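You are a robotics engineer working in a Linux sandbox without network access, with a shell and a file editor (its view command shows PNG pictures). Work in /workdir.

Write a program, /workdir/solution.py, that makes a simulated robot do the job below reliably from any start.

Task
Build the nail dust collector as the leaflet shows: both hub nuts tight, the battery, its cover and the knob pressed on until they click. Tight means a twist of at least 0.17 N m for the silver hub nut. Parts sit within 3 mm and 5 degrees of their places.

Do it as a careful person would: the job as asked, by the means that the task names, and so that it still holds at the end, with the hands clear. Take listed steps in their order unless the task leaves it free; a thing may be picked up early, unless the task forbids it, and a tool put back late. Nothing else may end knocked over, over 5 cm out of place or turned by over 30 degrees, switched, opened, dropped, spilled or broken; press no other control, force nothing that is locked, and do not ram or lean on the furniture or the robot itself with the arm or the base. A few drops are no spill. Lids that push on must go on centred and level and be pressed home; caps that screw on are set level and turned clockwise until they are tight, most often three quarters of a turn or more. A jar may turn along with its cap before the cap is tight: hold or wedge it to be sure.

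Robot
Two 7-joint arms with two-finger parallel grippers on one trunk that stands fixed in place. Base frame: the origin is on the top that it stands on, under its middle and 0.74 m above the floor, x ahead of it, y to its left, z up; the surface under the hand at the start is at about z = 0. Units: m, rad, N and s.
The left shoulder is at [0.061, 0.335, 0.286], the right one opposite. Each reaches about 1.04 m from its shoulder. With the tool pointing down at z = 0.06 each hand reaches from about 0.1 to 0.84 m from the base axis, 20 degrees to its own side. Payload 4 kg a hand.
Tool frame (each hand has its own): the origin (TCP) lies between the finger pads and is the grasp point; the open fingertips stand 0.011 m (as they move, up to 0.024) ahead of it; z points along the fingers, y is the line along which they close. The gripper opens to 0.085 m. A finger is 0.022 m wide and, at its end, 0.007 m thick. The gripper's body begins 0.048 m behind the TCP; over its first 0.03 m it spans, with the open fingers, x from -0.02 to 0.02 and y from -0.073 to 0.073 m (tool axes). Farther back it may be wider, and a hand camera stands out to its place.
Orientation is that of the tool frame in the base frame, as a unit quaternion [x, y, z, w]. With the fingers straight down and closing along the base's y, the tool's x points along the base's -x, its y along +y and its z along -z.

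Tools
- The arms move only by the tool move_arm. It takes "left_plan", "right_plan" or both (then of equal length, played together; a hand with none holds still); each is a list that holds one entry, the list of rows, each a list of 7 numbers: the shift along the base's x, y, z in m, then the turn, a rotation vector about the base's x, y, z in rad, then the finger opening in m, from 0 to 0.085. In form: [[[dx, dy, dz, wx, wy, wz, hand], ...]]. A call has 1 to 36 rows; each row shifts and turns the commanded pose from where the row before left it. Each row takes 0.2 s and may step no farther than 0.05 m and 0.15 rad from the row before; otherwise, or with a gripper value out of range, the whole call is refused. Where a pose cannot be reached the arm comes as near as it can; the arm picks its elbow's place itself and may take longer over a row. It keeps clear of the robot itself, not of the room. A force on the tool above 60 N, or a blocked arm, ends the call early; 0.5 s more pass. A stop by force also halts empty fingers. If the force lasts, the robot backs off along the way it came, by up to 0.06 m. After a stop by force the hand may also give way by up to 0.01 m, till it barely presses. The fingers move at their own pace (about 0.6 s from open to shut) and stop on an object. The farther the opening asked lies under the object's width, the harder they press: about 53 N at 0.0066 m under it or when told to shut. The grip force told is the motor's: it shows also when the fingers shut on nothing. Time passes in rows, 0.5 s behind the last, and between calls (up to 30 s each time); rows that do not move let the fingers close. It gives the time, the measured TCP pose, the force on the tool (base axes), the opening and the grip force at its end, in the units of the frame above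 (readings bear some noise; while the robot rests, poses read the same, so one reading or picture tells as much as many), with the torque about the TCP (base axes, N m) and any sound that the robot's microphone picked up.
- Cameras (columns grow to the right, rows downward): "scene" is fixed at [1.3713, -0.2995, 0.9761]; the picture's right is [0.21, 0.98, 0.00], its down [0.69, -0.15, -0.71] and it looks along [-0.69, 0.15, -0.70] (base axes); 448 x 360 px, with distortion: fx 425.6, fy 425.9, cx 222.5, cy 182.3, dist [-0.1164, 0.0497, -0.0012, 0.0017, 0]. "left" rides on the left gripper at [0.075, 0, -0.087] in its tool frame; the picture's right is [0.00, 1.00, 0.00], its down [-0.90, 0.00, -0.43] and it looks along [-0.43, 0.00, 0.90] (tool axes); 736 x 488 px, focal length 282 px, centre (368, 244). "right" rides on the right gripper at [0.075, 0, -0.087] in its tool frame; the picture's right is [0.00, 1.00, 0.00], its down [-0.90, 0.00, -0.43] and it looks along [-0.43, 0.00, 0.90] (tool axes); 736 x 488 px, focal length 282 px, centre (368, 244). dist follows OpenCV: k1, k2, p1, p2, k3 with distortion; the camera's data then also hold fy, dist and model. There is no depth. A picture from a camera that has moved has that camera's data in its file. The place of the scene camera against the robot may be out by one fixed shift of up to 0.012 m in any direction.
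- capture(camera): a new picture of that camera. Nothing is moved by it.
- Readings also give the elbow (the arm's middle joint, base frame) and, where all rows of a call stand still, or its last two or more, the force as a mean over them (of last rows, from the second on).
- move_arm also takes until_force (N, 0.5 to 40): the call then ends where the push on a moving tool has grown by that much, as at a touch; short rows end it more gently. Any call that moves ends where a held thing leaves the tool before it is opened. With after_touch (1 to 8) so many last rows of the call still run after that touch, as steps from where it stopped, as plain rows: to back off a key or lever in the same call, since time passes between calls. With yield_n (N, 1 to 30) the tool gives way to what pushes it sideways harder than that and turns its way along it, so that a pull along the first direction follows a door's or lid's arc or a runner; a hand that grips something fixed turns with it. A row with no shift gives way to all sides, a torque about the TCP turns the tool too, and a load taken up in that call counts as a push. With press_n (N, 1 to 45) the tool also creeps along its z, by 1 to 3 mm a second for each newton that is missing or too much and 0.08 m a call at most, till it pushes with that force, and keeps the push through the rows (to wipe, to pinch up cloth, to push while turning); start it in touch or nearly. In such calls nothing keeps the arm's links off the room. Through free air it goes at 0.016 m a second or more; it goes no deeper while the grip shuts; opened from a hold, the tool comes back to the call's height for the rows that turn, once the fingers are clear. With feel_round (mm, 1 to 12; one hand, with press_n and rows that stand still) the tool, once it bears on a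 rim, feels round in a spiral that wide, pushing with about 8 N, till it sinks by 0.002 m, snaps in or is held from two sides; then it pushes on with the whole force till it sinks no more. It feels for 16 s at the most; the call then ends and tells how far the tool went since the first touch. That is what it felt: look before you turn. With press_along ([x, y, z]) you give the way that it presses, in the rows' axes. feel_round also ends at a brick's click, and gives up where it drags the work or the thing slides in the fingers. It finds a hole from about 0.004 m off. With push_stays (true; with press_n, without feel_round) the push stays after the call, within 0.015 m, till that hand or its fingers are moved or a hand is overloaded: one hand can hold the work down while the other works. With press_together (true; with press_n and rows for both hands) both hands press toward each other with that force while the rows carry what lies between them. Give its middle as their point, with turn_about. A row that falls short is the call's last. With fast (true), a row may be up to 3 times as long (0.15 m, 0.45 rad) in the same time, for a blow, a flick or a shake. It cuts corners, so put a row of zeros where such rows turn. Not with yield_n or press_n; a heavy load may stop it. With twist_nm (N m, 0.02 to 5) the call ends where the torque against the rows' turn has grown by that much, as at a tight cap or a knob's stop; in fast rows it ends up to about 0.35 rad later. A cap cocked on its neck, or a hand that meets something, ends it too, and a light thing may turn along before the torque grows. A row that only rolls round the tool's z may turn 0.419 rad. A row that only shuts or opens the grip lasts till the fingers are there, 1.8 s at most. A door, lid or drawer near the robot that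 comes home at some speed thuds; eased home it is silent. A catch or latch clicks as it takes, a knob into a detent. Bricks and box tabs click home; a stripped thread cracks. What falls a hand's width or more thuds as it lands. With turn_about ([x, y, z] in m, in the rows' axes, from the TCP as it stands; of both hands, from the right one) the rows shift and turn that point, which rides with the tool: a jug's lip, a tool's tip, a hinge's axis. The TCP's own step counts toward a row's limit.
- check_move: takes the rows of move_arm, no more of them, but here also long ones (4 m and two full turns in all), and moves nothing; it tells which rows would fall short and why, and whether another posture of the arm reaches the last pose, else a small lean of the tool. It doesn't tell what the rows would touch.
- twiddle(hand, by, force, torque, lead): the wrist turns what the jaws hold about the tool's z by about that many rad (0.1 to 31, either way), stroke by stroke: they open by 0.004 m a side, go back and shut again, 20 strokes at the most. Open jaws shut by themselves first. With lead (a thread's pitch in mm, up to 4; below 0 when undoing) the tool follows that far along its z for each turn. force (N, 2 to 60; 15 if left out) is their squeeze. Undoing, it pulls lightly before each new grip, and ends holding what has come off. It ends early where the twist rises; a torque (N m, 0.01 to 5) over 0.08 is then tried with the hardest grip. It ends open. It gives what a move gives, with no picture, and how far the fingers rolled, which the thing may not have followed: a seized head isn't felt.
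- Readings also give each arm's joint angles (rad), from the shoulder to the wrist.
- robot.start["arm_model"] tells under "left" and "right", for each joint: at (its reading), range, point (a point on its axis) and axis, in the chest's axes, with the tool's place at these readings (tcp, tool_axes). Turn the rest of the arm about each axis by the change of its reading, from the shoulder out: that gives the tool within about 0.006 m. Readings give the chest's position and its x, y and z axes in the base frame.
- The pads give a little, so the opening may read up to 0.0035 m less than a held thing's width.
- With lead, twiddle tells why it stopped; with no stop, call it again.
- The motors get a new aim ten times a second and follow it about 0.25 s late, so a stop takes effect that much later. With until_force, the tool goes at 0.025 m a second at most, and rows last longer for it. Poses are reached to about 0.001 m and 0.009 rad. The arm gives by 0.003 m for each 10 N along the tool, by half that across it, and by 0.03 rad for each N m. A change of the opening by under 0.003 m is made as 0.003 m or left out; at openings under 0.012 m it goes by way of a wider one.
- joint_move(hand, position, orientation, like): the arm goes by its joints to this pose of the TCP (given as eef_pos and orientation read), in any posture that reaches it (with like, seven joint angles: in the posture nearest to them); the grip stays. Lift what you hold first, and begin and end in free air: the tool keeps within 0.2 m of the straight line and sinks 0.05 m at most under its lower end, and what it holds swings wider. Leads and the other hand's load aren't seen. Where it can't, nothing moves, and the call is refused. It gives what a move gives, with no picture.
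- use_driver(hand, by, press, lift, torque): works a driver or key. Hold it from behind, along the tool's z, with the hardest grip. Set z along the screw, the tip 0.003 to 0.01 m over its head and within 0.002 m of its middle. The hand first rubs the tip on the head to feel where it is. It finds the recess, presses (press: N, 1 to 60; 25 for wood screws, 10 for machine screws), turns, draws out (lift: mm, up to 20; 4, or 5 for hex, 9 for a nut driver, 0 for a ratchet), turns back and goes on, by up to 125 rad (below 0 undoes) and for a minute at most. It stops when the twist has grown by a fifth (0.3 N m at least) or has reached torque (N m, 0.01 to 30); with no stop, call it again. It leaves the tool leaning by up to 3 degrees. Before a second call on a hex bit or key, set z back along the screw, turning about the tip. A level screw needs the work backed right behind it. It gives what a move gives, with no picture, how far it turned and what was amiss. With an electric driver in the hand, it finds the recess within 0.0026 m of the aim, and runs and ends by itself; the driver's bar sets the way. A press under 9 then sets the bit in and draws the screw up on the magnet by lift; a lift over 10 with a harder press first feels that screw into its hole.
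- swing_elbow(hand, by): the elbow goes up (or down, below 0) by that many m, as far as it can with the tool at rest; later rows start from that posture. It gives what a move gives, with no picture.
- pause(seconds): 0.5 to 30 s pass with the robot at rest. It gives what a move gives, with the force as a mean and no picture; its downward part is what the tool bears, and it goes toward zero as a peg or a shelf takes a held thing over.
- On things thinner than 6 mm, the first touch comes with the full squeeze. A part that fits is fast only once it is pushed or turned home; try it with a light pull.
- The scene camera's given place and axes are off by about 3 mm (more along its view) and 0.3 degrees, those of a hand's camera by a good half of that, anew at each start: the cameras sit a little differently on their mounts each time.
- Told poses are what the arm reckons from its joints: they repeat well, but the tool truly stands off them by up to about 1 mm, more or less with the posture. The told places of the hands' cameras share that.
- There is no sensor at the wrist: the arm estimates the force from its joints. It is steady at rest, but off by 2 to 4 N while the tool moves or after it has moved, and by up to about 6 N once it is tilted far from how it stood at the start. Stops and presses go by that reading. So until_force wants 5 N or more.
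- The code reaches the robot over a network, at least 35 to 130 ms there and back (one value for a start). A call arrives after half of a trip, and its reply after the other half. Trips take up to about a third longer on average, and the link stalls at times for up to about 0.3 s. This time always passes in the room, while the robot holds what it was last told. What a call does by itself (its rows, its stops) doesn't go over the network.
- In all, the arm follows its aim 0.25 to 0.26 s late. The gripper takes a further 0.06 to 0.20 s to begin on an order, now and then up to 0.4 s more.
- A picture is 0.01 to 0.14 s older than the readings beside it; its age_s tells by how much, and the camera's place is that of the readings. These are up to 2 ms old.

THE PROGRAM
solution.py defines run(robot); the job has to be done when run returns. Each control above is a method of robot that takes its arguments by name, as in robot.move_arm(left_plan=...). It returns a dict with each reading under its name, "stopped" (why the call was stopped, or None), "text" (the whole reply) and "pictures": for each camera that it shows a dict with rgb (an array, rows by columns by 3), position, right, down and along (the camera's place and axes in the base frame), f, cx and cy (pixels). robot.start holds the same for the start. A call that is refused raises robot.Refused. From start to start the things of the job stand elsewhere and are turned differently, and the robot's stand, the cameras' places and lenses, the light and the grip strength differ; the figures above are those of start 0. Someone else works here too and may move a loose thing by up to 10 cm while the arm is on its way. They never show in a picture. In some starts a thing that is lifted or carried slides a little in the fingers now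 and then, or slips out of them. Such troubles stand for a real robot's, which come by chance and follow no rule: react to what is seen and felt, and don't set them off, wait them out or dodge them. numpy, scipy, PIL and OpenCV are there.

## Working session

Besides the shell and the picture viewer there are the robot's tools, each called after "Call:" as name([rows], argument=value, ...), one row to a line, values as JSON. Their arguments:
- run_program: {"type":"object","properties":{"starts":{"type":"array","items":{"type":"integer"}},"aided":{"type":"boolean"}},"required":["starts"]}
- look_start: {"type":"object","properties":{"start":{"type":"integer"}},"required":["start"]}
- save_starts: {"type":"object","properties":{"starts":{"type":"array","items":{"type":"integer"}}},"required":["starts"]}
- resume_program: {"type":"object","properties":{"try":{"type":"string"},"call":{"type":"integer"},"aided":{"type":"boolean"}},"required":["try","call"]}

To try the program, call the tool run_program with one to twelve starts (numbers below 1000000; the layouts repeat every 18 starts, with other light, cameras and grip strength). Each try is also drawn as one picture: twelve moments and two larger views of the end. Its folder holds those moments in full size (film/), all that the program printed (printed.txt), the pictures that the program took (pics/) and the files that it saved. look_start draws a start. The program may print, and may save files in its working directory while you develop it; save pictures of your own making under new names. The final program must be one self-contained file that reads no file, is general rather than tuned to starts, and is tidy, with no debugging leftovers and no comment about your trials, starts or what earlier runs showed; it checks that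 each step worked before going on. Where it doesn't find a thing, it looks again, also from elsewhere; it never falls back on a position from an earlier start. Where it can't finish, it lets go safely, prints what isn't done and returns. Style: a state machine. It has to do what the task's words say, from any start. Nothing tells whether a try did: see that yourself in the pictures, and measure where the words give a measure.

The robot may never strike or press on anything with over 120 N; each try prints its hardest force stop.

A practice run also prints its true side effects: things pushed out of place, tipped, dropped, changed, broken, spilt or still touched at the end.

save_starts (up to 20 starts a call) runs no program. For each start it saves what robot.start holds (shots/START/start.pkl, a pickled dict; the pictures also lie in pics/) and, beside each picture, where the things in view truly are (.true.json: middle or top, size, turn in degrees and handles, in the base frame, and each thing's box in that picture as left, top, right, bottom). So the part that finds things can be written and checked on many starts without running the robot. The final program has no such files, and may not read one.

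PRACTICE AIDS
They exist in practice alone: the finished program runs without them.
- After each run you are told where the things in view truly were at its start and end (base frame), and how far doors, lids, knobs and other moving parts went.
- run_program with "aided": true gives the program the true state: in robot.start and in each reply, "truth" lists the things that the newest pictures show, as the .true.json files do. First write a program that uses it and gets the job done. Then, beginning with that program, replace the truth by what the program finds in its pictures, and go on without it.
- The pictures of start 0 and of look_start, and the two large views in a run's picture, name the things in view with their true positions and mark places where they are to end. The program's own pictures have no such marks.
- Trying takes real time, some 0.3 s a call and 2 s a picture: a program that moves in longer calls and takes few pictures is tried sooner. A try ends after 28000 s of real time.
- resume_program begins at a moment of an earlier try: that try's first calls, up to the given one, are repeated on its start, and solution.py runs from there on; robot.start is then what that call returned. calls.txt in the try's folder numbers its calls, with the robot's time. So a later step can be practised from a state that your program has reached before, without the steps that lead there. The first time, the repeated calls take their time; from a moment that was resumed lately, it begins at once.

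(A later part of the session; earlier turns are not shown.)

```bash
cd /workdir; cat src/vision.py src/search.py
```

```text
# ---------------------------------------------------------------- pictures

# Lines of sight in the tool's frame: one clear of the fingers, and one between them that shows things aslant.
GAZE, OBLIQUE = turn([(0, -13 * DEG, 0), (0, -27 * DEG, 0)]) @ UP

# How well a model has to match a picture, from 0 to 1.
LIKELY = 0.45
SURE = 0.58
PLAIN = 0.7


def fingertip_lead(opening):
    """How far the fingertips stand ahead of the TCP; they swing on an arc."""
    return np.sqrt(0.0574 ** 2 - (opening / 2 - 0.006) ** 2) - 0.0334


def gripper_blocks(opening):
    tip, half = fingertip_lead(opening), opening / 2
    blocks = [(0, 0, 0.07, 0.07, 0.01, -0.12, -0.061)]
    for side in (-1, 1):
        blocks.append((0, side * (half + 0.0035), 0.022, 0.007, 0, tip - 0.04, tip - 0.001))
        blocks.append((0, side * (half + 0.012), 0.018, 0.012, 0, tip - 0.05, tip - 0.007))
        blocks.append((0, side * (half + 0.022), 0.036, 0.038, 0, -0.08, tip - 0.048))
        blocks.append((0, side * 0.05, 0.03, 0.04, 0, -0.1, tip - 0.064))
    return blocks


class View:
    """A hand camera's picture with the pose of the tool that took it."""

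    def __init__(self, picture, tool, mount, opening):
        self.image = np.asarray(picture["rgb"], np.float32)
        self.focal = float(picture["f"])
        self.centre = np.array([picture["cx"], picture["cy"]], float) - 0.5
        self.tool, self.mount, self.opening = tool, mount, opening

    @property
    def camera(self):
        return self.tool @ self.mount

    def project(self, points):
        local = apply(inverse(self.camera), points)
        return self.focal * local[:, :2] / np.maximum(local[:, 2:], 1e-3) + self.centre, local

    def middle(self, height):
        """The point at a height that the open part of the picture is centred on."""
        ray = self.tool[:3, :3] @ GAZE
        return self.camera[:3, 3] + ray * (height - self.camera[2, 3]) / min(ray[2], -0.3)

    def sample(self, pixels):
        pixels = np.asarray(pixels, np.float32)
        return cv2.remap(self.image, pixels[..., 0], pixels[..., 1], cv2.INTER_CUBIC,
                         borderMode=cv2.BORDER_REPLICATE)

    def sees(self, points, others=()):
        """Which points are in the frame and screened neither by the gripper nor by other things."""
        pixels, local = self.project(points)
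        size = np.array(self.image.shape[1::-1])
        seen = (local[:, 2] > 0.02) & (pixels > 4).all(1) & (pixels < size - 5).all(1)
        eye = self.camera[:3, 3]
        rays = (points - eye) / np.linalg.norm(points - eye, axis=1, keepdims=True)
        near = [(shape.blocks, pose) for shape, pose in others if np.linalg.norm(
            np.cross(rays, pose[:3, 3] - eye), axis=1).min(initial=1.0) < np.hypot(shape.radius, shape.top)]
        for blocks, pose in [(gripper_blocks(self.opening), self.tool)] + near:
            into = inverse(pose)
            seen[seen] = ~hidden(apply(into, points[seen]), apply(into, eye), blocks, 1.5 * MM)
        return seen


class EdgeSearch:
    """The picture's edges that lie across the outline of a shape at a supposed pose."""

    def __init__(self, view, shape, pose, others, reach):
        self.view = view
        points, tangents, weights = shape.edges(apply(inverse(pose), view.camera[:3, 3]))
        keep = view.sees(apply(pose, points), others)
        self.points, self.weights = points[keep], weights[keep]
        if len(self.points) == 0:
            return
        self.pixels, _ = view.project(apply(pose, self.points))
        along = view.project(apply(pose, self.points + 0.1 * MM * tangents[keep]))[0] - self.pixels
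        along /= np.linalg.norm(along, axis=1, keepdims=True) + 1e-12
        self.normals = along[:, ::-1] * (1, -1)
        offsets = np.arange(-np.ceil(reach) - 1, np.ceil(reach) + 1.25, 0.5)
        across = self.pixels[:, None] + offsets[None, :, None] * self.normals[:, None]
        profile = np.mean([view.sample(across + k * along[:, None]) for k in (-1.4, -0.7, 0, 0.7, 1.4)], 0)
        slope = np.sqrt(((profile[:, 2:] - profile[:, :-2]) ** 2).mean(2))
        before, here, after = slope[:, :-2], slope[:, 1:-1], slope[:, 2:]
        strongest = cv2.dilate(slope, np.ones((1, 11), np.uint8))[:, 1:-1]
        peak = (here > before) & (here >= after)
        self.offsets = offsets[2:-2] + 0.25 * peak * (after - before) / np.maximum(2 * here - before - after, 1e-6)
        self.strengths = peak * here ** 2 / (here ** 2 + 6.0 ** 2) * (here / (strongest + 1e-6)) ** 2

    def match(self, pose, spread):
        """Per outline point: the miss in pixels, its weight, and its change with a shift in camera axes."""
        pixels, local = self.view.project(apply(pose, self.points))
        misses = self.offsets - ((pixels - self.pixels) * self.normals).sum(1)[:, None]
        claims = self.strengths * np.exp(-0.5 * (misses / spread) ** 2)
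        total = claims.sum(1)
        miss = (claims * misses).sum(1) / (total + 1e-9)
        slope = np.c_[self.normals, -(self.normals * local[:, :2]).sum(1) / local[:, 2]]
        return miss, self.weights * total / (total + 0.2), slope * self.view.focal / local[:, 2:], local

    def support(self, pose):
        """The share of the visible outline that lies on an edge."""
        pixels, _ = self.view.project(apply(pose, self.points))
        misses = self.offsets - ((pixels - self.pixels) * self.normals).sum(1)[:, None]
        return (np.sqrt(self.strengths) * np.exp(-0.5 * (misses / 0.8) ** 2)).max(1) @ self.weights


RESTING = np.array([50 * MM, 50 * MM, 0.01 * MM, 0.01 * DEG, 0.01 * DEG, 30 * DEG])
SEATED = np.array([0.25 * MM, 0.25 * MM, 0.01 * MM, 0.01 * DEG, 0.01 * DEG, 0.5 * DEG])
LEANING = np.array([20 * MM, 20 * MM, 6 * MM, 8 * DEG, 8 * DEG, 20 * DEG])


def fit(views, shape, pose, slack=RESTING, others=(), reach=6.0, pivot=None, mount_slack=None):
    """Move a shape until its outlines lie on the edges of the views; gives the pose and its support.

    slack tells how readily the pose strays along and about the axes of a pivot fixed to the shape.
    With mount_slack, the camera's place on the gripper is fitted along with it and written into the views.
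    """
    if not views:
        return pose, 0.0
    pivot = frame(shape.height * UP) if pivot is None else pivot
    first_pose, first_mount, into_pivot = pose, views[0].mount, inverse(pivot)
    stiffness = np.r_[slack[:5], slack[5] if shape.period else 1e-7, mount_slack or [1e-7] * 6] ** -2.0
    for spread in np.geomspace(reach / 2, 0.6, 2 + int(reach // 2)):
        searches = [EdgeSearch(view, shape, pose, others, 2.5 * spread + 1) for view in views]
        searches = [search for search in searches if len(search.points) >= 8]
        if not searches:
            return pose, 0.0
        for _ in range(4):
            strayed = [inverse(first_pose @ pivot) @ pose @ pivot, inverse(first_mount) @ views[0].mount]
            strayed = np.concatenate([np.r_[s[:3, 3], rotvec_of(s[:3, :3])] for s in strayed])
            normal, pull = np.diag(stiffness), -stiffness * strayed
            for search in searches:
                miss, weight, slope, local = search.match(pose, spread)
                own = slope @ (search.view.camera[:3, :3].T @ (pose @ pivot)[:3, :3])
                rows = np.c_[own, np.cross(apply(into_pivot, search.points), own), -slope, -np.cross(local, slope)]
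                weight = weight / (1.0 + spread ** 2)
                normal += rows.T @ (rows * weight[:, None])
                pull += rows.T @ (weight * miss)
            step = np.linalg.solve(normal, pull)
            pose = pose @ pivot @ frame(step[:3], turn(step[3:6])) @ into_pivot
            if mount_slack:
                mount = views[0].mount @ frame(step[6:9], turn(step[9:]))
                for view in views:
                    view.mount = mount
    return pose, sum(s.support(pose) for s in searches) / sum(s.weights.sum() for s in searches) / shape.clarity


PADS = frame((0, 0, 15 * MM))


def fit_held(view, shape, last, reach=2):
    """Fit a part's pose in the tool's frame; it can slide along the pads and swing between them."""
    slack = np.array([0.5 * MM, 0.15 * MM, 0.7 * MM, 0.1 * DEG, 1.2 * DEG, 0.2 * DEG])
    pose, support = fit([view], shape, view.tool @ last, slack, reach=reach, pivot=inverse(last) @ PADS)
    return inverse(view.tool) @ pose, support


def find_held(view, shape, last):
    """A held part's pose and support; it counts as unmoved unless it fits clearly better elsewhere."""
    def shown(held):
        return EdgeSearch(view, shape, view.tool @ held, (), 1).weights.sum() + 1

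    def merit(entry):
        held, support = entry
        swing = np.linalg.norm(rotvec_of((held @ inverse(last))[:3, :3]))
        return (support - 0.4) * min(shown(held) / shown(last), 1) - 0.005 * swing / DEG

    best = fit_held(view, shape, last)
    for swings in ((-8, -4, 0, 4, 8), (-30, -24, -18, -13, 13, 18, 24, 30)):
        slips = [PADS @ frame((x * MM, 0, z * MM), turn((0, swing * DEG, 0))) @ inverse(PADS) @ last
                 for x in (-2.5, 0, 2.5) for z in (0, 2.5, 5, 7.5, 10) for swing in swings]
        tries = sorted((fit_held(view, shape, slip, 3.9) for slip in slips), key=merit)
        moved = max((fit_held(view, shape, held) for held, _ in tries[-5:]), key=merit)
        best = moved if merit(moved) > merit(best) + 0.04 else best
        if best[1] > SURE:
            break
    return best

# ---------------------------------------------------------------- finding things

FLOORS = (BOARD_TOP, BOARD_TOP + 26 * MM, 0.0)

# Bounds on log(red / green), log(blue / green) and brightness.
COLOURS = {
    "white": ((-0.14, 0.16), (-0.18, 0.10), (105, 256)),
    "silver": ((-0.16, 0.24), (-0.24, 0.14), (30, 256)),
    "steel": ((-0.14, 0.16), (-0.18, 0.12), (60, 256)),
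    "black": ((-0.15, 0.16), (-0.14, 0.14), (10, 150)),
    "teal": ((-9.0, -0.17), (-0.20, 0.20), (25, 240)),
    "orange": ((0.08, 9.0), (-9.0, -0.28), (50, 256)),
    "pink": ((0.04, 0.65), (-0.28, 0.04), (50, 256)),
    "blue": ((-9.0, -0.09), (0.09, 9.0), (40, 256)),
    "maroon": ((0.25, 9.0), (-0.05, 0.5), (20, 190)),
}


def has_colour(rgb, name):
    rgb = np.maximum(rgb, 1.0)
    values = (np.log(rgb[..., 0] / rgb[..., 1]), np.log(rgb[..., 2] / rgb[..., 1]), rgb.mean(-1))
    return np.all([(low < value) & (value < high) for value, (low, high) in zip(values, COLOURS[name])], 0)


def sight(view, shape, pose, others=()):
    return view.sees(apply(pose, shape.face), others).mean()


def rate(view, shape, pose, others=()):
    """From 0 to 1: how well the outlines, the colour and the mark of a part show at a pose."""
    face = apply(pose, shape.face)
    seen = view.sees(face, others)
    search = EdgeSearch(view, shape, pose, others, 2.5)
    if not seen.any() or len(search.points) < 8:
        return 0.0
    eye = apply(inverse(pose), view.camera[:3, 3])
    facing = eye[2] > 0.5 * np.linalg.norm(eye)
    rgb = view.sample(view.project(face[seen])[0][None])[0]
    brightness = rgb.mean(1)
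    shade, matching = np.median(brightness), has_colour(rgb, shape.colour)
    if facing and shape.colour in ("black", "silver"):
        matching &= np.abs(brightness - np.roll(brightness, 1)) < 8 + 0.1 * shade
    rating = search.support(pose) / search.weights.sum() / shape.clarity
    rating *= min(1.0, matching.mean() / 0.7, seen.mean() / 0.5)
    if facing and shape.mark is not None and view.sees(apply(pose, shape.mark), others).all():
        contrast = np.abs(view.sample(view.project(apply(pose, shape.mark))[0][None])[0].mean(1) - shade)
        rating *= np.clip(np.percentile(contrast, 75) / 25, 0.4, 1.0)
    return rating


def free_pixels(view, others, floor):
    """A mask of the picture without the gripper and without the known things that rise above a floor."""
    mask = np.ones(view.image.shape[:2], np.float32)
    solids = [(block, view.tool) for block in gripper_blocks(view.opening + 4 * MM)]
    solids += [(block, pose) for shape, pose in others for block in shape.solids if pose[2, 3] + block[6] > floor + MM]
    for (cx, cy, width, depth, radius, bottom, top), pose in solids:
        ring = [(cx + a * (width / 2 - radius * k), cy + b * (depth / 2 - radius * (1 - k)), z)
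                for a in (-1, 1) for b in (-1, 1) for k in (0, 1) for z in (bottom, top)]
        pixels, local = view.project(apply(pose, ring))
        if local[:, 2].max() > 0.02:
            cv2.fillConvexPoly(mask, cv2.convexHull(np.clip(pixels, -5000, 5000).astype(np.int32)), 0)
    return cv2.erode(mask, np.ones((5, 5), np.uint8))


def stamp(points, values, size):
    image = np.zeros((size, size), np.float32)
    cells = np.rint(points + size // 2).astype(int)
    np.add.at(image, (cells[:, 1], cells[:, 0]), values / len(points))
    return image


def edge_directions(image):
    """Per pixel: the cosine and sine of twice an edge's direction, times how distinct the edge is."""
    gx, gy = (cv2.Sobel(image, -1, *order, scale=1 / 8) for order in ((1, 0), (0, 1)))
    return np.array([(gy * gy - gx * gx).mean(2), -2 * (gx * gy).mean(2)]) / ((gx * gx + gy * gy).mean(2) + 5.0 ** 2)


def candidates(view, shape, floor, span, others):
    """Rough upright poses on a floor, by matching outline and colour in a top view made of the picture."""
    height = floor + shape.height
    pixel = (view.camera[2, 3] - height) / view.focal
    step = shape.radius / (16 if shape.period else 10)
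    fine = int(np.clip(round(step / pixel), 1, 3))
    cells = 2 * int((span + shape.radius) / step)
    ticks = (np.arange(cells * fine) - (fine - 1) / 2) / fine * step
    corner = view.middle(height)[:2] - cells / 2 * step
    xs, ys = np.meshgrid(corner[0] + ticks, corner[1] + ticks)
    pixels, local = view.project(np.c_[xs.ravel(), ys.ravel(), np.full(xs.size, height)])
    pixels[local[:, 2] < 0.02] = -1
    u, v = (np.clip(pixels[:, k], -9, 9999).reshape(xs.shape).astype(np.float32) for k in (0, 1))
    top = cv2.remap(cv2.GaussianBlur(view.image, (0, 0), max(0.3 * step / fine / pixel, 0.3)), u, v, cv2.INTER_LINEAR)
    valid = cv2.erode(cv2.remap(free_pixels(view, others, floor), u, v, cv2.INTER_NEAREST), np.ones((3, 3), np.uint8))
    cos2, sin2, coloured = (
        cv2.GaussianBlur(cv2.resize(image * valid, (cells, cells), interpolation=cv2.INTER_AREA), (0, 0), 0.6)
        for image in (*edge_directions(top), has_colour(top, shape.colour)))

    flat = np.abs(shape.points[:, 2] - shape.height) < 2.5 * MM
    face = shape.face[np.abs(shape.face[:, 2] - shape.height) < 8 * MM]
    size = 2 * int(shape.radius / step) + 5
    best, best_yaw = np.zeros(cos2.shape, np.float32), np.zeros(cos2.shape)
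    for yaw in np.arange(0, max(shape.period, 1e-3), 1.5 * step / shape.radius):
        spin = turn(yaw * UP)[:2, :2].T / step
        outline = shape.points[flat, :2] @ spin
        doubled = 2 * (np.arctan2(shape.tangents[flat, 1], shape.tangents[flat, 0]) + yaw)
        edge = sum(cv2.filter2D(image, -1, stamp(outline, values, size), borderType=cv2.BORDER_CONSTANT)
                   for image, values in ((cos2, np.cos(doubled)), (sin2, np.sin(doubled))))
        colour = cv2.filter2D(coloured, -1, stamp(face[:, :2] @ spin, 1.0, size), borderType=cv2.BORDER_CONSTANT)
        score = edge * (0.1 + colour)
        best_yaw[score > best] = yaw
        best = np.maximum(best, score)

    least = max(0.4 * best.max(), 0.04)
    for _ in range(8):
        row, column = np.unravel_index(best.argmax(), best.shape)
        if best[row, column] < least:
            break
        yield level(corner[0] + column * step, corner[1] + row * step, floor, best_yaw[row, column])
        cv2.circle(best, (int(column), int(row)), size // 5, 0, -1)


def confirm(views, shape, pose, others):
    """The ratings of a pose in the views that have it in sight."""
    ratings = []
    for view in views:
        if sight(view, shape, pose, others) > 0.6:
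            fitted = fit([view], shape, pose, others=others, reach=3)[0]
            ratings.append(rate(view, shape, fitted, others) if gap_between(fitted, pose) < 3.5 * MM else 0.0)
    return ratings


def detect(views, shape, floor, span, others=()):
    """Rated poses of a shape that stands on a floor and is none of the other things, the best first."""
    found = []
    for view in views:
        for rough in candidates(view, shape, floor, span, others):
            for yaw in np.arange(4) * np.pi / 2 if shape.period > np.pi else [0]:
                pose = rough @ level(0, 0, 0, yaw)
                reach = np.clip(view.focal * shape.radius / 12 / np.linalg.norm(view.camera[:3, 3] - pose[:3, 3]), 4, 12)
                pose = fit([view], shape, pose, others=others, reach=reach)[0]
                rating = rate(view, shape, pose, others)
                if rating > 0.35 and not overlaps(shape, pose, others):
                    seconds = confirm([other for other in views if other is not view], shape, pose, others)
                    found.append((np.mean([rating, *seconds]) * (1.0 if seconds else 0.9), pose))
    return sorted(found, key=lambda entry: -entry[0])


def best_of(views, shape, poses, others):
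    """The rating and pose that the views agree on best."""
    ratings = [confirm(views, shape, pose, others) for pose in poses]
    return max(((sum(r) / max(len(r), 2), pose) for r, pose in zip(ratings, poses)), key=lambda entry: entry[0])


def pin_down(views, shape, rough, others):
    """The rating and pose of a part that close views show; it may lean, as over the board's edge."""
    def best(starts, slack):
        return best_of(views, shape, [fit(views, shape, start, slack, others, reach=10)[0] for start in starts], others)

    middle, lean = frame(shape.height * UP), min(5 * MM / shape.radius, 15 * DEG)
    tilts = [frame(axes=turn((lean * np.cos(way), lean * np.sin(way), 0))) for way in np.arange(6) * np.pi / 3]
    leaning = best([rough @ middle @ tilt @ inverse(middle) for tilt in [frame()] + tilts], LEANING)
    upright = best([level(*apply(start, shape.middle)[:2], floor, yaw_of(start))
                    for start in (rough, leaning[1]) for floor in FLOORS], RESTING)
    return leaning if leaning[0] > upright[0] + 0.06 else upright


def overlaps(shape, pose, others):
    points = shape.footprint * np.array([0.8, 0.4, 0.0])[:, None, None]
    return clearance(apply(pose, points.reshape(-1, 3) + 3 * MM * UP), others) < 0
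```

```bash
cd /workdir; cat src/tumble.py src/arm.py src/plan.py
```

```text
# ---------------------------------------------------------------- finding things that have tumbled

def tilts_up_to(limit, spacing):
    """Rotation vectors that lean the vertical in evenly spaced directions."""
    count = int(2 * np.pi * (1 - np.cos(limit)) / spacing ** 2) + 1
    tilts, ways = np.arccos(np.linspace(1, np.cos(limit), count)), np.arange(count) * np.pi * (3 - np.sqrt(5))
    return tilts[:, None] * np.c_[np.cos(ways), np.sin(ways), np.zeros(count)]


EDGE_WAYS = turn(tilts_up_to(85 * DEG, 28 * DEG)) @ UP


def evidence(views, colour, cells, step):
    """For cells in space: how far the views agree on an edge along each of EDGE_WAYS, and last on a colour."""
    total, count = np.zeros((len(EDGE_WAYS) + 1, len(cells)), np.float32), np.zeros(len(cells), np.float32)
    for view in views:
        pixels, local = view.project(cells)
        free = np.pad(free_pixels(view, (), 0)[1:-1, 1:-1], 1)
        u, v = np.clip(np.rint(pixels), 0, np.array(free.shape[::-1]) - 1).astype(int).T
        seen = np.flatnonzero(free[v, u] * (local[:, 2] > 0.02))
        u, v, rays = u[seen], v[seen], (local[seen, :2] / local[seen, 2:]).astype(np.float32)
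        cos2, sin2 = edge_directions(view.image)
        cell = np.ones((max(1, round(1.3 * step * view.focal / view.camera[2, 3])),) * 2, np.uint8)
        maps = np.float32([cv2.dilate(cos2 * np.cos(a) + sin2 * np.sin(a), cell) for a in np.arange(12) * np.pi / 6])
        maps -= 0.5 * maps.mean(0)
        for layer, way in zip(total, np.float32(EDGE_WAYS @ view.camera[:3, :3])):
            du, dv = (way[:2] - way[2] * rays).T
            layer[seen] += maps[np.rint(np.arctan2(dv, du) * 12 / np.pi).astype(int) % 12, v, u]
        total[-1, seen] += has_colour(view.image, colour)[v, u]
        count[seen] += 1
    return total / np.maximum(count, 2)


def distances(points, others):
    """How far each point is from the table and from the things on it."""
    nearest = points[:, 2]
    for shape, pose in others:
        x, y, z = apply(inverse(pose), points).T
        for block in shape.solids:
            nearest = np.minimum(nearest, np.maximum(rounded_distance(x, y, block), z - block[6]))
    return nearest


def tumbled_candidates(views, shape, point, span, others):
    """Scored rough poses of a shape near a point: for each way that it may lie, the best place in space."""
    step, size = np.clip(shape.radius / 7, 2 * MM, 6 * MM), np.hypot(shape.radius, shape.top / 2)
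    corner, pad = np.r_[point[:2] - span, 0], int(size / step) + 1
    inner = (np.array([2 * span, 2 * span, 0.14]) / step).astype(int)
    volume = evidence(views, shape.colour, corner + step * (np.indices(inner + 2 * pad).reshape(3, -1).T - pad), step)
    volume = np.rint(100 * volume).astype(np.int16).reshape(-1, *(inner + 2 * pad))
    room = distances(corner + step * np.indices(inner).reshape(3, -1).T, others).reshape(inner)
    supported = (room > 0.2 * min(shape.radius, shape.top)) & (room < size + BOARD_TOP)

    def mean(layers, points):
        total = np.zeros(inner, np.int16)
        for layer, (i, j, k) in zip(layers, np.rint(points / step).astype(int) + pad):
            total += volume[layer, i:i + inner[0], j:j + inner[1], k:k + inner[2]]
        return total / np.float32(100 * len(points))

    for tilt in tilts_up_to((100 if shape.compact else 45) * DEG, 2 * step / size):
        for yaw in np.arange(0, max(shape.period, 1e-3), 2 * step / size):
            axes = turn(tilt) @ turn(yaw * UP)
            points, tangents, weights = shape.edges(shape.middle + 0.25 * axes[2])
            picks = np.searchsorted(np.cumsum(weights), np.linspace(0.01, 0.99, 50) * weights.sum())
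            points, tangents = (points[picks] - shape.middle) @ axes.T, tangents[picks] @ axes.T
            ways = np.abs(tangents @ EDGE_WAYS.T).argmax(1)
            crosswise, lengthwise = np.split(np.abs(tangents @ np.linalg.svd(tangents)[2][0]).argsort(), [18])
            score = np.minimum(mean(ways[crosswise], points[crosswise]), mean(ways[lengthwise], points[lengthwise]))
            face = (shape.face[::len(shape.face) // 8] - shape.middle) @ axes.T
            score *= supported * (1 + mean([-1] * len(face), face))
            cell = np.array(np.unravel_index(score.argmax(), inner))
            yield score.max(), frame(corner + step * cell, axes) @ frame(-shape.middle)


def fit_tumbled(views, shape, pose, others):
    return fit(views, shape, pose, LEANING, others, reach=8, pivot=frame(shape.middle))


def detect_tumbled(views, shape, point, span, others):
    """The rating and pose of a part that lies in any way and at any height near a point."""
    starts = []
    for _, pose in sorted(tumbled_candidates(views, shape, point, span, others), key=lambda entry: -entry[0]):
        if len(starts) < 20 and not any(is_near(shape.turned_like(pose, s), s, 10 * MM, 0.4) for s in starts):
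            starts.append(pose)
    return best_of(views, shape, [fit_tumbled(views, shape, start, others)[0] for start in starts], others)

# ---------------------------------------------------------------- the arm

OPEN = 85 * MM
WRIST = 0.31
STILL = np.zeros(6)
FLIP = np.diag([1.0, -1.0, -1.0])
MOUNT = frame((0.075, 0, -0.0875), turn((0, -25.48 * DEG, 0)) @ turn(90 * DEG * UP))


def tool_pose(position, heading, lean=0.0):
    """The tool pointing down with its camera towards the heading, leaning about its closing axis."""
    return frame(position, turn(heading * UP) @ FLIP @ turn((0, lean, 0)))


def heading_and_lean(tool):
    axis = np.cross(-UP, tool[:3, 2])
    size = np.linalg.norm(axis)
    tilt = axis / max(size, 1e-9) * np.arctan2(size, -tool[2, 2])
    upright = turn(-tilt) @ tool[:3, :3]
    return np.arctan2(upright[1, 0], upright[0, 0]), upright.T @ tilt


def steps_along(way):
    return [np.r_[b[:3, 3] - a[:3, 3], rotvec_of(b[:3, :3] @ a[:3, :3].T)] for a, b in zip(way, way[1:])]


class Arm:
    """One arm with its gripper and camera."""

    def __init__(self, robot, side):
        self.robot, self.side = robot, side
        self.sense = 1 if side == "right" else -1
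        first_joint = robot.start["arm_model"][side]["point"][0]
        self.shoulder = np.multiply(first_joint, (1, 1, 0)) + robot.start["chest position"]
        self.opening, self.mount, self.sounds = OPEN, MOUNT, ""
        self.read(robot.start)

    def read(self, reply):
        axes = Rotation.from_quat(reply[self.side + "_orientation"]).as_matrix()
        self.tool = frame(reply[self.side + "_eef_pos"], axes)
        self.force = np.array(reply[self.side + "_force"])
        self.width = reply[self.side + "_gripper_width"]
        self.joints = reply[self.side + "_joint angles"]
        self.sounds += str(reply.get("heard") or "")
        return reply

    def view_of(self, reply):
        return View(reply["pictures"][self.side], self.tool, self.mount, self.width)

    def look(self):
        self.read(self.robot.pause(seconds=0.5))
        return self.view_of(self.robot.capture(camera=self.side))

    def wrist(self, tool):
        return tool[:3, 3] - WRIST * tool[:3, 2] - self.shoulder

    def reaches(self, tool, lift=0.0):
        """The wrist has to be within reach, and can't bend far back towards the shoulder."""
        wrist = self.wrist(tool)
        outward = tool[:2, 2] @ wrist[:2] / np.linalg.norm(wrist[:2])
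        return np.linalg.norm(wrist) > 0.26 and np.linalg.norm(wrist + lift * UP) < 0.712 and outward > -0.52

    def bearing(self, tool):
        return np.arctan2(*self.wrist(tool)[1::-1])

    def roll(self, tool):
        """The last joint's turn: zero where the camera is on the side away from the shoulder."""
        return wrap(heading_and_lean(tool)[0] - self.bearing(tool))

    def upright(self, position):
        return tool_pose(position, self.bearing(tool_pose(position, 0)))

    def vantage(self, point, distance, roll, gaze):
        """A pose from which the camera sees a point; points far off or close by call for a lean."""
        bearing = self.bearing(tool_pose(point, 0))
        to_point = self.mount[:3, 3] + distance * gaze
        for lean in np.array([0, 10, -10, 20, -20, 30, -30, 40]) * DEG:
            axes = turn(lean * np.array([np.sin(bearing), -np.cos(bearing), 0])) @ turn((bearing + roll) * UP) @ FLIP
            goal = frame(point - axes @ to_point, axes)
            if self.reaches(goal):
                return goal
        return None

    def play(self, steps, **options):
        """Run steps of shift and turn; tells whether they ran to their end."""
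        rows = [[*map(float, step), float(self.opening)] for step in steps]
        for first in range(0, len(rows), 36):
            plan = {self.side + "_plan": [rows[first:first + 36]]}
            if self.read(self.robot.move_arm(**plan, **options))["stopped"]:
                return False
        return True

    def way_to(self, goal, pace, via=()):
        """The poses on the way to a goal by way of some points, turning the way that the last joint has room for."""
        (heading, lean), (last_heading, last_lean) = heading_and_lean(self.tool), heading_and_lean(goal)
        sweep = wrap(last_heading - heading)
        roll = self.sense * self.joints[6] + sweep - wrap(self.bearing(goal) - self.bearing(self.tool))
        sweep -= 2 * np.pi * np.round(roll / (2 * np.pi))
        corners = np.array([self.tool[:3, 3], *via, goal[:3, 3]])
        marks = np.r_[0, np.cumsum(np.linalg.norm(np.diff(corners, axis=0), axis=1) + 1e-9)]
        count = int(1 + max(marks[-1] / pace, np.hypot(sweep, np.linalg.norm(last_lean - lean)) / 0.14))
        marks /= marks[-1]
        return [frame([np.interp(share, marks, values) for values in corners.T],
                      turn((heading + share * sweep) * UP) @ FLIP @ turn(lean + share * (last_lean - lean)))
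                for share in np.union1d(np.linspace(0, 1, count + 1), marks)]

    def move(self, goal, pace=0.04, **options):
        return self.play(steps_along(self.way_to(goal, pace)), **options)

    def slide(self, shift, pace=0.02, **options):
        count = int(1 + np.linalg.norm(shift) / pace)
        return self.play([np.r_[np.divide(shift, count), 0, 0, 0]] * count, **options)

    def settle(self, goal, tolerance):
        """Close in on a pose in small steps, against the friction of the joints."""
        for gain in (1.0, 0.7, 0.6, 0.5):
            shift, twist = goal[:3, 3] - self.tool[:3, 3], rotvec_of(goal[:3, :3] @ self.tool[:3, :3].T)
            if np.linalg.norm(shift * (1, 1, 0.5)) < tolerance and np.linalg.norm(twist) < 20 * tolerance:
                break
            if not self.play([gain * step for step in steps_along(self.way_to(goal, 0.01))] + [STILL] * 2):
                return False
        return True

    def lower(self, goal, force, pace=0.005, beyond=0.0):
        """Go down to a pose, or beyond it, until something resists; tells how far above it that was."""
        for _ in range(4):
            before = self.tool[2, 3]
            self.move(shifted(goal, -beyond * UP), pace, until_force=force)
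            if min(self.tool[2, 3] - goal[2, 3], before - self.tool[2, 3]) < 1.5 * MM:
                break
        return self.tool[2, 3] - goal[2, 3]

    def grip(self, opening):
        self.opening = float(np.clip(opening, 0, OPEN))
        self.play([STILL] * 2)

    def take_posture(self, goal):
        """Go to a pose with the elbow up and the joints near the middle of their ranges."""
        like = [self.sense * self.bearing(goal), 0.5, 0.0, 1.3, 0.0, 1.3, self.sense * self.roll(goal)]
        self.read(self.robot.joint_move(
            hand=self.side, position=goal[:3, 3].tolist(),
            orientation=Rotation.from_matrix(goal[:3, :3]).as_quat().tolist(), like=[float(q) for q in like]))


# ---------------------------------------------------------------- choosing grasps and ways

HOVER = 12 * MM
NOTHING = np.inf, None
CAMERA_BLOCK = (0.06, 0, 0.08, 0.06, 0, -0.13, -0.068)
WRIST_POINTS = np.vstack([helix(0.1, -z, -z) for z in np.arange(0.13, 0.34, 0.03)])


@lru_cache
def gripper_points(opening):
    points = []
    for cx, cy, width, depth, _, back, front in gripper_blocks(opening) + [CAMERA_BLOCK]:
        spans = ((cx - width / 2, cx + width / 2), (cy - depth / 2, cy + depth / 2))
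        xs, ys = np.meshgrid(*(np.linspace(a, b, 2 + int((b - a) / 0.008)) for a, b in spans))
        points += [np.c_[xs.ravel(), ys.ravel(), np.full(xs.size, z)] for z in (front, (front + back) / 2)]
    return np.vstack(points + [WRIST_POINTS])


def offsets(points, obstacles):
    """For each block of the obstacles: how far the points near it lie beside it and above it."""
    for shape, pose in obstacles:
        local = apply(inverse(pose), points)
        local = local[np.hypot(local[:, 0], local[:, 1]) < shape.radius + 0.02]
        for block in shape.solids if len(local) else ():
            yield rounded_distance(local[:, 0], local[:, 1], block), local[:, 2] - block[6]


def clearance(points, obstacles):
    """The least distance from points, and all above them, to things that stand on the board."""
    return min((np.maximum(aside, above).min() for aside, above in offsets(points, obstacles)), default=1.0)


def headroom(points, obstacles, margin=15 * MM):
    """How high points pass over the board and over the things that lie within a margin of them."""
    return min([points[:, 2].min() - BOARD_TOP]
               + [above[aside < margin].min(initial=1.0) for aside, above in offsets(points, obstacles)])


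def spares_leaflet(points, board):
    """The leaflet leans back on a stand behind the board."""
    _, back, height = apply(inverse(board), points).T
    return (back < 0.115 + 0.5 * height).all()


def has_tumbled(pose):
    return tilt_of(pose) > 20 * DEG


class Grasp:
    """The tool's pose on a part, with the width between the pads there.

    A makeshift grasp may lean steeply, and serves only to stand the part in a handier place.
    """

    def __init__(self, grip, spin, lean, makeshift):
        x, y, tip, heading, width, cost = grip
        axes = tool_pose((0, 0, 0), heading * DEG, lean)[:3, :3]
        self.width, self.makeshift, self.cost = width * MM, makeshift, cost + 20 * makeshift
        tips = np.array([x, y, tip + 11 * abs(np.sin(lean))]) * MM
        self.tool = level(0, 0, 0, spin) @ frame(tips - fingertip_lead(self.width) * axes[:, 2], axes)
        self.ajar = min(self.width + 12 * MM, OPEN)
        self.tipping = frame()


class SideGrasp(Grasp):
    """A makeshift grasp of a compact part from any side, set off sideways by some mm.

    The part is let go with a tilt from which it falls upright or, if it was upside down, onto its side.
    """

    def __init__(self, grip, spin, lean, sideways, upside_down):
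        super().__init__(grip, spin, 0, True)
        pivot = frame((0, 0, fingertip_lead(self.width) - 4.3 * MM))
        self.tool = self.tool @ pivot @ frame(axes=turn((0, lean, 0))) @ frame((sideways * MM, 0, 0)) @ inverse(pivot)
        tilt = np.sign(lean) * (105 * DEG if upside_down else min(0.4 * abs(lean), 35 * DEG))
        self.tipping = frame(axes=turn(-tilt * self.tool[:3, 1]))
        self.cost += abs(sideways) / 6 + abs(tilt) / (30 * DEG)


class Planner:
    """Chooses grasps, places and ways for one part among the other things."""

    def __init__(self, arm, shape, board, obstacles):
        self.arm, self.shape, self.board, self.obstacles = arm, shape, board, obstacles

    def underside(self, pose):
        return apply(pose, self.shape.hull)[:, 2].min()

    def strain(self, grasp, pose):
        """The cost of holding the part at a pose; infinite where the arm or the fingers have no room."""
        arm, tool = self.arm, pose @ grasp.tool
        roll, slant, skew = abs(arm.roll(tool)), np.pi - tilt_of(tool), abs(tool[2, 1])
        if roll > 2.2 or slant > 56 * DEG or skew > 0.35 or not arm.reaches(tool, lift=0.07):
            return np.inf
        if apply(tool, gripper_points(grasp.width))[:, 2].min() < self.underside(pose) + 2 * MM:
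            return np.inf
        room = clearance(apply(tool, gripper_points(grasp.ajar)), self.obstacles)
        if room < 1 * MM or not spares_leaflet(apply(tool, WRIST_POINTS), self.board):
            return np.inf
        folded = max(0, 0.29 - np.linalg.norm(arm.wrist(tool))) / 0.015
        cramped = max(0, 8 * MM - room) / (4 * MM)
        return 0.1 * roll ** 2 + slant / (16 * DEG) + 10 * skew + folded ** 2 + cramped ** 2

    def release(self, grasp, places):
        """The least strain with which the part can be let go at one of the places, and its pose then."""
        poses = [place @ grasp.tipping for place in places]
        poses = [shifted(pose, (pose[2, 3] - self.underside(pose)) * UP) for pose in poses]
        return min(((self.strain(grasp, pose), pose) for pose in poses), key=lambda entry: entry[0], default=NOTHING)

    def grasps(self, pose, makeshift):
        spins = np.arange(0, 2 * np.pi - 1e-6, self.shape.period or 15 * DEG)
        grips = [(x, y, tip, heading + half, width, cost) for x, y, tip, heading, width, cost in self.shape.grips
                 for half in ((0, 180) if x or y else (0,))]
        if makeshift and self.shape.compact:
            return [SideGrasp(grip, spin, lean * DEG, sideways, tilt_of(pose) > 135 * DEG) for grip in grips
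                    for spin in spins for lean in range(-152, 153, 8) for sideways in (-6, -3, 0, 3, 6)]
        leans = range(-48, 49, 4) if makeshift else range(-24, 25, 4)
        return [Grasp(grip, spin, lean * DEG, makeshift) for grip in grips for spin in spins for lean in leans]

    def grasp(self, pose, places, makeshift):
        """The cost and the grasp that best suits both the part's pose and one of the places that it may go to."""
        best = NOTHING
        rated = [(grasp.cost + self.strain(grasp, pose), grasp) for grasp in self.grasps(pose, makeshift)]
        for cost, grasp in sorted(rated, key=lambda entry: entry[0]):
            if cost < best[0]:
                best = min(best, (cost + self.release(grasp, places)[0], grasp), key=lambda entry: entry[0])
        return best

    def elbow_room(self, pose):
        """How much free board there is round the part when it stands at a pose, up to 20 mm."""
        if overlaps(self.shape, pose, self.obstacles):
            return -1.0
        outline = apply(pose, self.shape.footprint)
        inside = -rounded_distance(*apply(inverse(self.board), outline).T[:2], BOARD).max()
        return min(inside, clearance(outline, self.obstacles), 20 * MM)

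    def spots(self, spacing):
        return [self.board @ level(x, y, 0)
                for x in np.arange(-0.3, 0.31, spacing) for y in np.arange(-0.19, 0.1, spacing)]

    def free_places(self):
        """Level poses, turned every way, at a few handy spots of the board that have room for the part."""
        def merit(pose):
            return self.elbow_room(pose) - 0.05 * abs(gap_between(pose, frame(self.arm.shoulder)) - 0.48)

        spots = []
        for spot in sorted(self.spots(0.02), key=merit, reverse=True):
            if len(spots) < 3 and all(gap_between(spot, other) > 0.07 for other in spots):
                spots.append(spot)
        places = [spot @ level(0, 0, 0, k * np.pi / 4) for spot in spots for k in range(8)]
        return [place for place in places if self.elbow_room(place) > 5 * MM]

    def lifted(self, way, held):
        """A way that rises just enough, and just in time, to clear the things along it."""
        points = np.vstack([gripper_points(self.arm.width), apply(held, self.shape.hull)])
        heights = np.array([16 * MM - headroom(apply(at_height(pose, 0), points), self.obstacles, 8 * MM)
                            for pose in way])
        heights = np.maximum(heights, [pose[2, 3] for pose in way])
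        ahead = np.arange(len(way)) - np.arange(len(way))[:, None]
        heights = (heights - 20 * MM * np.maximum(ahead - 1, 0)).max(1)
        return [at_height(pose, height) for pose, height in zip(way, heights)]

    def risk(self, way, held):
        """A part is best carried a short way, low, over free board, and not over the battery's open pocket."""
        poses = [pose @ held for pose in way[1:]]
        room = [self.elbow_room(level(*pose[:2, 3], BOARD_TOP, yaw_of(pose))) for pose in poses]
        pit = rounded_distance(*apply(inverse(self.board), [pose[:3, 3] for pose in poses]).T[:2], POCKET)
        weights = np.interp(room, (0, 20 * MM), (4, 1)) + np.interp(pit, (5 * MM, 20 * MM), (8, 0))
        lengths = [gap_between(a, b) for a, b in zip(way, way[1:])]
        return (np.array([self.underside(pose) for pose in poses]) * weights) @ lengths

    def way(self, held, goal):
        """The tool's poses on the least risky way from where it is to above a goal."""
        arm, ways = self.arm, []
        height = arm.tool[2, 3]
        detours = [[at_height(spot, height)[:3, 3]] for spot in self.spots(0.03)
                   if gap_between(arm.tool, spot) + gap_between(spot, goal) < 1.4 * gap_between(arm.tool, goal)]
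        for via in [[]] + detours:
            way = self.lifted(arm.way_to(at_height(goal, height), 0.02, via)[:-1] + [goal], held)
            if not via or all(map(arm.reaches, way)):
                ways.append(way)
        return min(ways, key=lambda way: self.risk(way, held))
```

```bash
cd /workdir; sed -n 1,270p src/job.py
```

```text
# ---------------------------------------------------------------- the job

SAFE_HEIGHT = 0.40
NUT_TORQUE = 0.3
VISITS = 16
ROUND_THE_BASE = [(-0.22, -0.06, 0), (0.0, -0.14, 0), (0.23, -0.06, 0)]
FARTHER_OUT = [(-0.36, -0.06, 0), (-0.16, -0.26, 0), (0.16, -0.26, 0), (0.38, -0.06, 0), (0.0, 0.0, 0)]


class Stuck(Exception):
    """The job can't go on."""


class Job:
    """A state machine: each state is a method that returns the next one.

    Things are pairs of a shape and its pose. A held part's pose is kept in the tool's frame.
    """

    def __init__(self, robot):
        self.robot = robot
        self.arms = [Arm(robot, side) for side in ("left", "right")]
        self.first_views = [arm.view_of(robot.start) for arm in self.arms]
        self.arm = self.board = self.base = self.part = self.grasp = self.held = self.bias = self.last_seen = None
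        self.assembly, self.loose = BASE, []
        self.done, self.visits = 0, Counter()

    def run(self, state):
        while state:
            self.visits[state.__name__] += 1
            try:
                if self.visits[state.__name__] > VISITS:
                    raise Stuck(f"too many tries to {state.__name__.replace('_', ' ')}")
                state = state()
            except (Stuck, self.robot.Refused) as trouble:
                return self.give_up(trouble)

    @property
    def step(self):
        return STEPS[self.done]

    def things(self, but=None):
        return [(self.assembly, self.base)] + [thing for thing in self.loose if thing is not but]

    def planner(self, but=None):
        return Planner(self.arm, self.step.shape, self.board, self.things(but))

    def forget(self, part):
        self.loose = [thing for thing in self.loose if thing is not part]
        self.last_seen = part[1][:3, 3]

    # ------------------------------------------------------------ getting about

    def travel(self, goal):
        """Take the empty hand to a pose, passing over everything."""
        arm = self.arm
        height = max(apply(pose, shape.hull)[:, 2].max() for shape, pose in self.things()) + 0.045
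        if arm.tool[2, 3] < height - 2 * MM:
            arm.move(at_height(arm.tool, height), 0.015)
        if arm.move(at_height(goal, max(height, goal[2, 3]))) and goal[2, 3] < height:
            arm.lower(goal, 8)

    def haul(self, goal):
        """Take the held part to above a pose of the tool; tells whether it is still held."""
        way = self.planner().way(self.held, goal)
        self.arm.play(steps_along(self.arm.way_to(way[0], 0.015) + way[1:]))
        return self.is_holding()

    def has_room(self, tool):
        points = apply(tool, gripper_points(OPEN))
        return headroom(points, self.things()) > 0.015 and spares_leaflet(points, self.board)

    def look_at(self, point, distance, rolls, gaze=GAZE):
        """Views of a point from a distance, or from farther off where things stand in the way."""
        views = []
        for roll in rolls:
            for goal in (self.arm.vantage(point, distance + more, roll, gaze) for more in np.arange(5) * 0.03):
                if goal is not None and self.has_room(goal):
                    self.travel(goal)
                    views.append(self.arm.look())
                    break
        return views

    def look_round(self, point):
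        return self.look_at(point, 0.22, (2.3, 1.15, 0, -1.15, -2.3), OBLIQUE)

    def rise(self, arm):
        """Lift a hand over everything on the table, drawing it in where the arm is stretched."""
        arm.slide(max(0.0, 0.25 - arm.tool[2, 3]) * UP)
        outward = (arm.tool[:3, 3] - arm.shoulder) * (1, 1, 0)
        outward *= np.clip(np.linalg.norm(outward), 0.3, 0.5) / np.linalg.norm(outward)
        arm.move(frame(arm.shoulder * (1, 1, 0) + outward + SAFE_HEIGHT * UP, arm.tool[:3, :3]))

    # ------------------------------------------------------------ finding the base and the parts

    def sweep(self):
        yield self.first_views
        for arm in self.arms:
            self.rise(arm)
        for reach, side in ((0.45, 0.15), (0.6, 0.3), (0.3, 0.35)):
            for arm in self.arms:
                arm.take_posture(arm.upright((reach, -side * arm.sense, SAFE_HEIGHT)))
            yield [arm.look() for arm in self.arms]

    def find_base(self):
        for views in self.sweep():
            found = [entry for view in views for entry in detect([view], BASE, BOARD_TOP, 0.45)]
            rating, self.base = max(found, key=lambda entry: entry[0], default=(0, None))
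            if rating > LIKELY:
                return self.take_position
        raise Stuck("the base is nowhere to be seen")

    def take_position(self):
        """The arm nearer to the base does the work; the other one keeps out of its way."""
        self.first_views = []
        self.arm, idle = sorted(self.arms, key=lambda arm: np.linalg.norm(self.base[:3, 3] - arm.shoulder))
        for arm in (idle, self.arm):
            self.rise(arm)
        idle.take_posture(idle.upright((0.33, -0.5 * idle.sense, SAFE_HEIGHT)))
        self.arm.take_posture(self.arm.upright(self.base[:3, 3] * (1, 1, 0) + 0.33 * UP))
        return self.calibrate

    def calibrate(self):
        """Look at the base from all round, which gives both its pose and the camera's place on the hand."""
        views = [self.arm.look()]
        found = detect(views, BASE, BOARD_TOP, 0.2)
        if not found:
            return self.find_base
        self.base = self.board = found[0][1]
        for distance, roll in ((0.22, 1.7), (0.16, 0.6), (0.22, -0.6), (0.16, -1.7)):
            views += self.look_at(apply(self.base, BASE.top * UP), distance, [roll])
        turns = [fit(views, BASE, self.base @ level(0, 0, 0, k * np.pi / 2), reach=10) for k in range(4)]
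        self.base, _ = fit(views, BASE, max(turns, key=lambda entry: entry[1])[0], reach=10,
                           mount_slack=[0.4 * MM] * 3 + [0.04 * DEG] * 3)
        ratings = confirm(views, BASE, self.base, ())
        if len(ratings) < 3 or min(ratings) < LIKELY or np.mean(ratings) < SURE:
            return self.find_base
        self.arm.mount, self.board = views[0].mount, self.base
        return self.survey

    def track_base(self, view, load):
        """Follow the base, which may creep or be moved; tells whether it was seen."""
        pose, support = fit([view], self.assembly, self.base, others=self.loose + [load], reach=4)
        if support < SURE:
            support, pose = next(iter(detect([view], self.assembly, BOARD_TOP, 0.2)), (0, None))
        if support >= SURE:
            self.base = pose
        return support >= SURE

    def missing(self):
        return Counter(step.shape for step in STEPS[self.done:]) - Counter(shape for shape, _ in self.loose)

    def recheck(self, views):
        """Drop the parts that the views show to be gone from their places; tells whether all are there."""
        gone = [part for part in self.loose if max(confirm(views, *part, self.things(but=part)), default=1) < 0.4]
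        for part in gone:
            self.forget(part)
        return not gone

    def is_wanted(self, shape, pose):
        """The leaflet stands behind the board, and its drawings look much like the parts."""
        behind = (inverse(self.board) @ pose)[1, 3] > 0.16
        afloat = headroom(apply(pose, shape.hull), self.things()) > 6 * MM
        sunk = tilt_of(pose) < 3 * DEG and overlaps(shape, pose, self.things())
        return shape in self.missing() and not (behind or afloat or sunk)

    def take_stock(self, views):
        """Add the missing parts that the views show, the large ones first since they hide the small.

        What isn't plain to see gets a close look, and so do strays, which may have come to rest anywhere.
        """
        strays, doubts = len(self.missing()) < 4, []
        for shape in sorted(self.missing(), key=lambda shape: -shape.radius * shape.top):
            found = [entry for floor in (FLOORS if strays else [BOARD_TOP])
                     for entry in detect(views, shape, floor, 0.2, self.things())]
            for rating, pose in sorted(found, key=lambda entry: -entry[0]):
                if rating > PLAIN and not strays and self.is_wanted(shape, pose):
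                    self.loose.append((shape, pose))
                else:
                    doubts.append((rating, shape, pose))
        examined = []
        for _, shape, pose in sorted(doubts, key=lambda entry: -entry[0]):
            again = any(shape is other and gap_between(pose, place) < 10 * MM for other, place in examined)
            if self.is_wanted(shape, pose) and not again and len(examined) < 5:
                examined.append((shape, pose))
                close = self.look_at(apply(pose, shape.height * UP), 0.2, (1.3, 0, -1.3))
                rating, pose = pin_down(close, shape, pose, self.things())
                if rating > SURE and self.is_wanted(shape, pose):
                    self.loose.append((shape, pose))

    def survey(self):
        """Look for the missing parts: where one was last seen, then round the base, then farther out."""
        self.arm.opening = OPEN
        rounds = [apply(self.board, ROUND_THE_BASE), apply(self.board, FARTHER_OUT)]
        if self.last_seen is not None:
            rounds.insert(0, [self.last_seen * (1, 1, 0)])
        roll = 0.5 + 0.3 * (self.visits["survey"] % 3)
        for points in rounds:
            views = [view for point in points for view in self.look_at(point, 0.29, (roll, -roll))]
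            self.recheck(views)
            self.take_stock(views)
            if not self.missing():
                return self.approach
        return self.hunt

    def hunt(self):
        """A part that stands nowhere may have tumbled, or have come to rest on top of something."""
        points = list(apply(self.board, [(0, 0, 0)] + ROUND_THE_BASE))
        for point in points if self.last_seen is None else [self.last_seen] + points:
            views = self.look_round(point * (1, 1, 0) + 0.04 * UP) if self.missing() else []
            for shape in self.missing():
                rating, pose = detect_tumbled(views, shape, point, 0.12, self.things())
                if rating > SURE and self.is_wanted(shape, pose):
                    self.loose.append((shape, pose))
        if all(shape is not self.step.shape for shape, _ in self.loose):
            raise Stuck(f"the {self.step.shape.name} is nowhere to be seen")
        return self.approach

    # ------------------------------------------------------------ fetching a part

    def plan(self, part):
        """The cost and the grasp for taking a part to its seat or, failing that, to a free place."""
        planner, pose = self.planner(but=part), part[1]
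        cost, grasp = planner.grasp(pose, [self.step.place(self.base, pose, self.step.stop)], False)
        if grasp is None or has_tumbled(pose):
            return planner.grasp(pose, planner.free_places(), True)
        return cost, grasp

    def hover(self, pose):
        return pose @ self.grasp.tool @ frame(-0.06 * UP)

    def approach(self):
        """Hover over the next part and see exactly where it lies. One that has strayed onto the base goes first."""
        arm, shape = self.arm, self.step.shape
        plans = [(*self.plan(part), part) for part in self.loose if part[0] is shape]
        plans = [(cost + 5 * gap_between(part[1], self.base) - 99 * (part[1][2, 3] > 2 * BOARD_TOP), grasp, part)
                 for cost, grasp, part in plans if grasp]
        if not plans:
            if shape in self.missing():
                return self.survey
            raise Stuck(f"there is no way to grasp the {shape.name}")
        _, self.grasp, self.part = min(plans, key=lambda plan: plan[0])
        if has_tumbled(self.part[1]):
            return self.salvage
        arm.opening, expected = self.grasp.ajar, self.part[1]
        self.travel(self.hover(expected))
        view = arm.look()
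        self.forget(self.part)
        pose = fit([view], shape, expected, others=self.things(), reach=6)[0]
        rating = rate(view, shape, pose, self.things())
        for rival, place in detect([view], shape, BOARD_TOP, 0.12, self.things())[:1]:
            if rival > max(rating, LIKELY):
                self.last_seen = place[:3, 3]
                return self.survey
        if rating < LIKELY:
            return self.survey
        self.part = (shape, pose)
        self.loose.append(self.part)
        if self.visits["approach"] < 4 and not self.recheck([view]):
            return self.survey
        return self.pick if is_near(pose, expected, 5 * MM, 5 * DEG) else self.approach

    def take_hold(self, pose):
        """Go down to the part and shut the fingers; tells whether they have met it."""
        goal = pose @ self.grasp.tool
        if self.arm.lower(goal, 8) > 2.5 * MM:
            return False
        self.arm.settle(goal, 0.8 * MM)
        self.arm.grip(self.grasp.width - 7 * MM)
```

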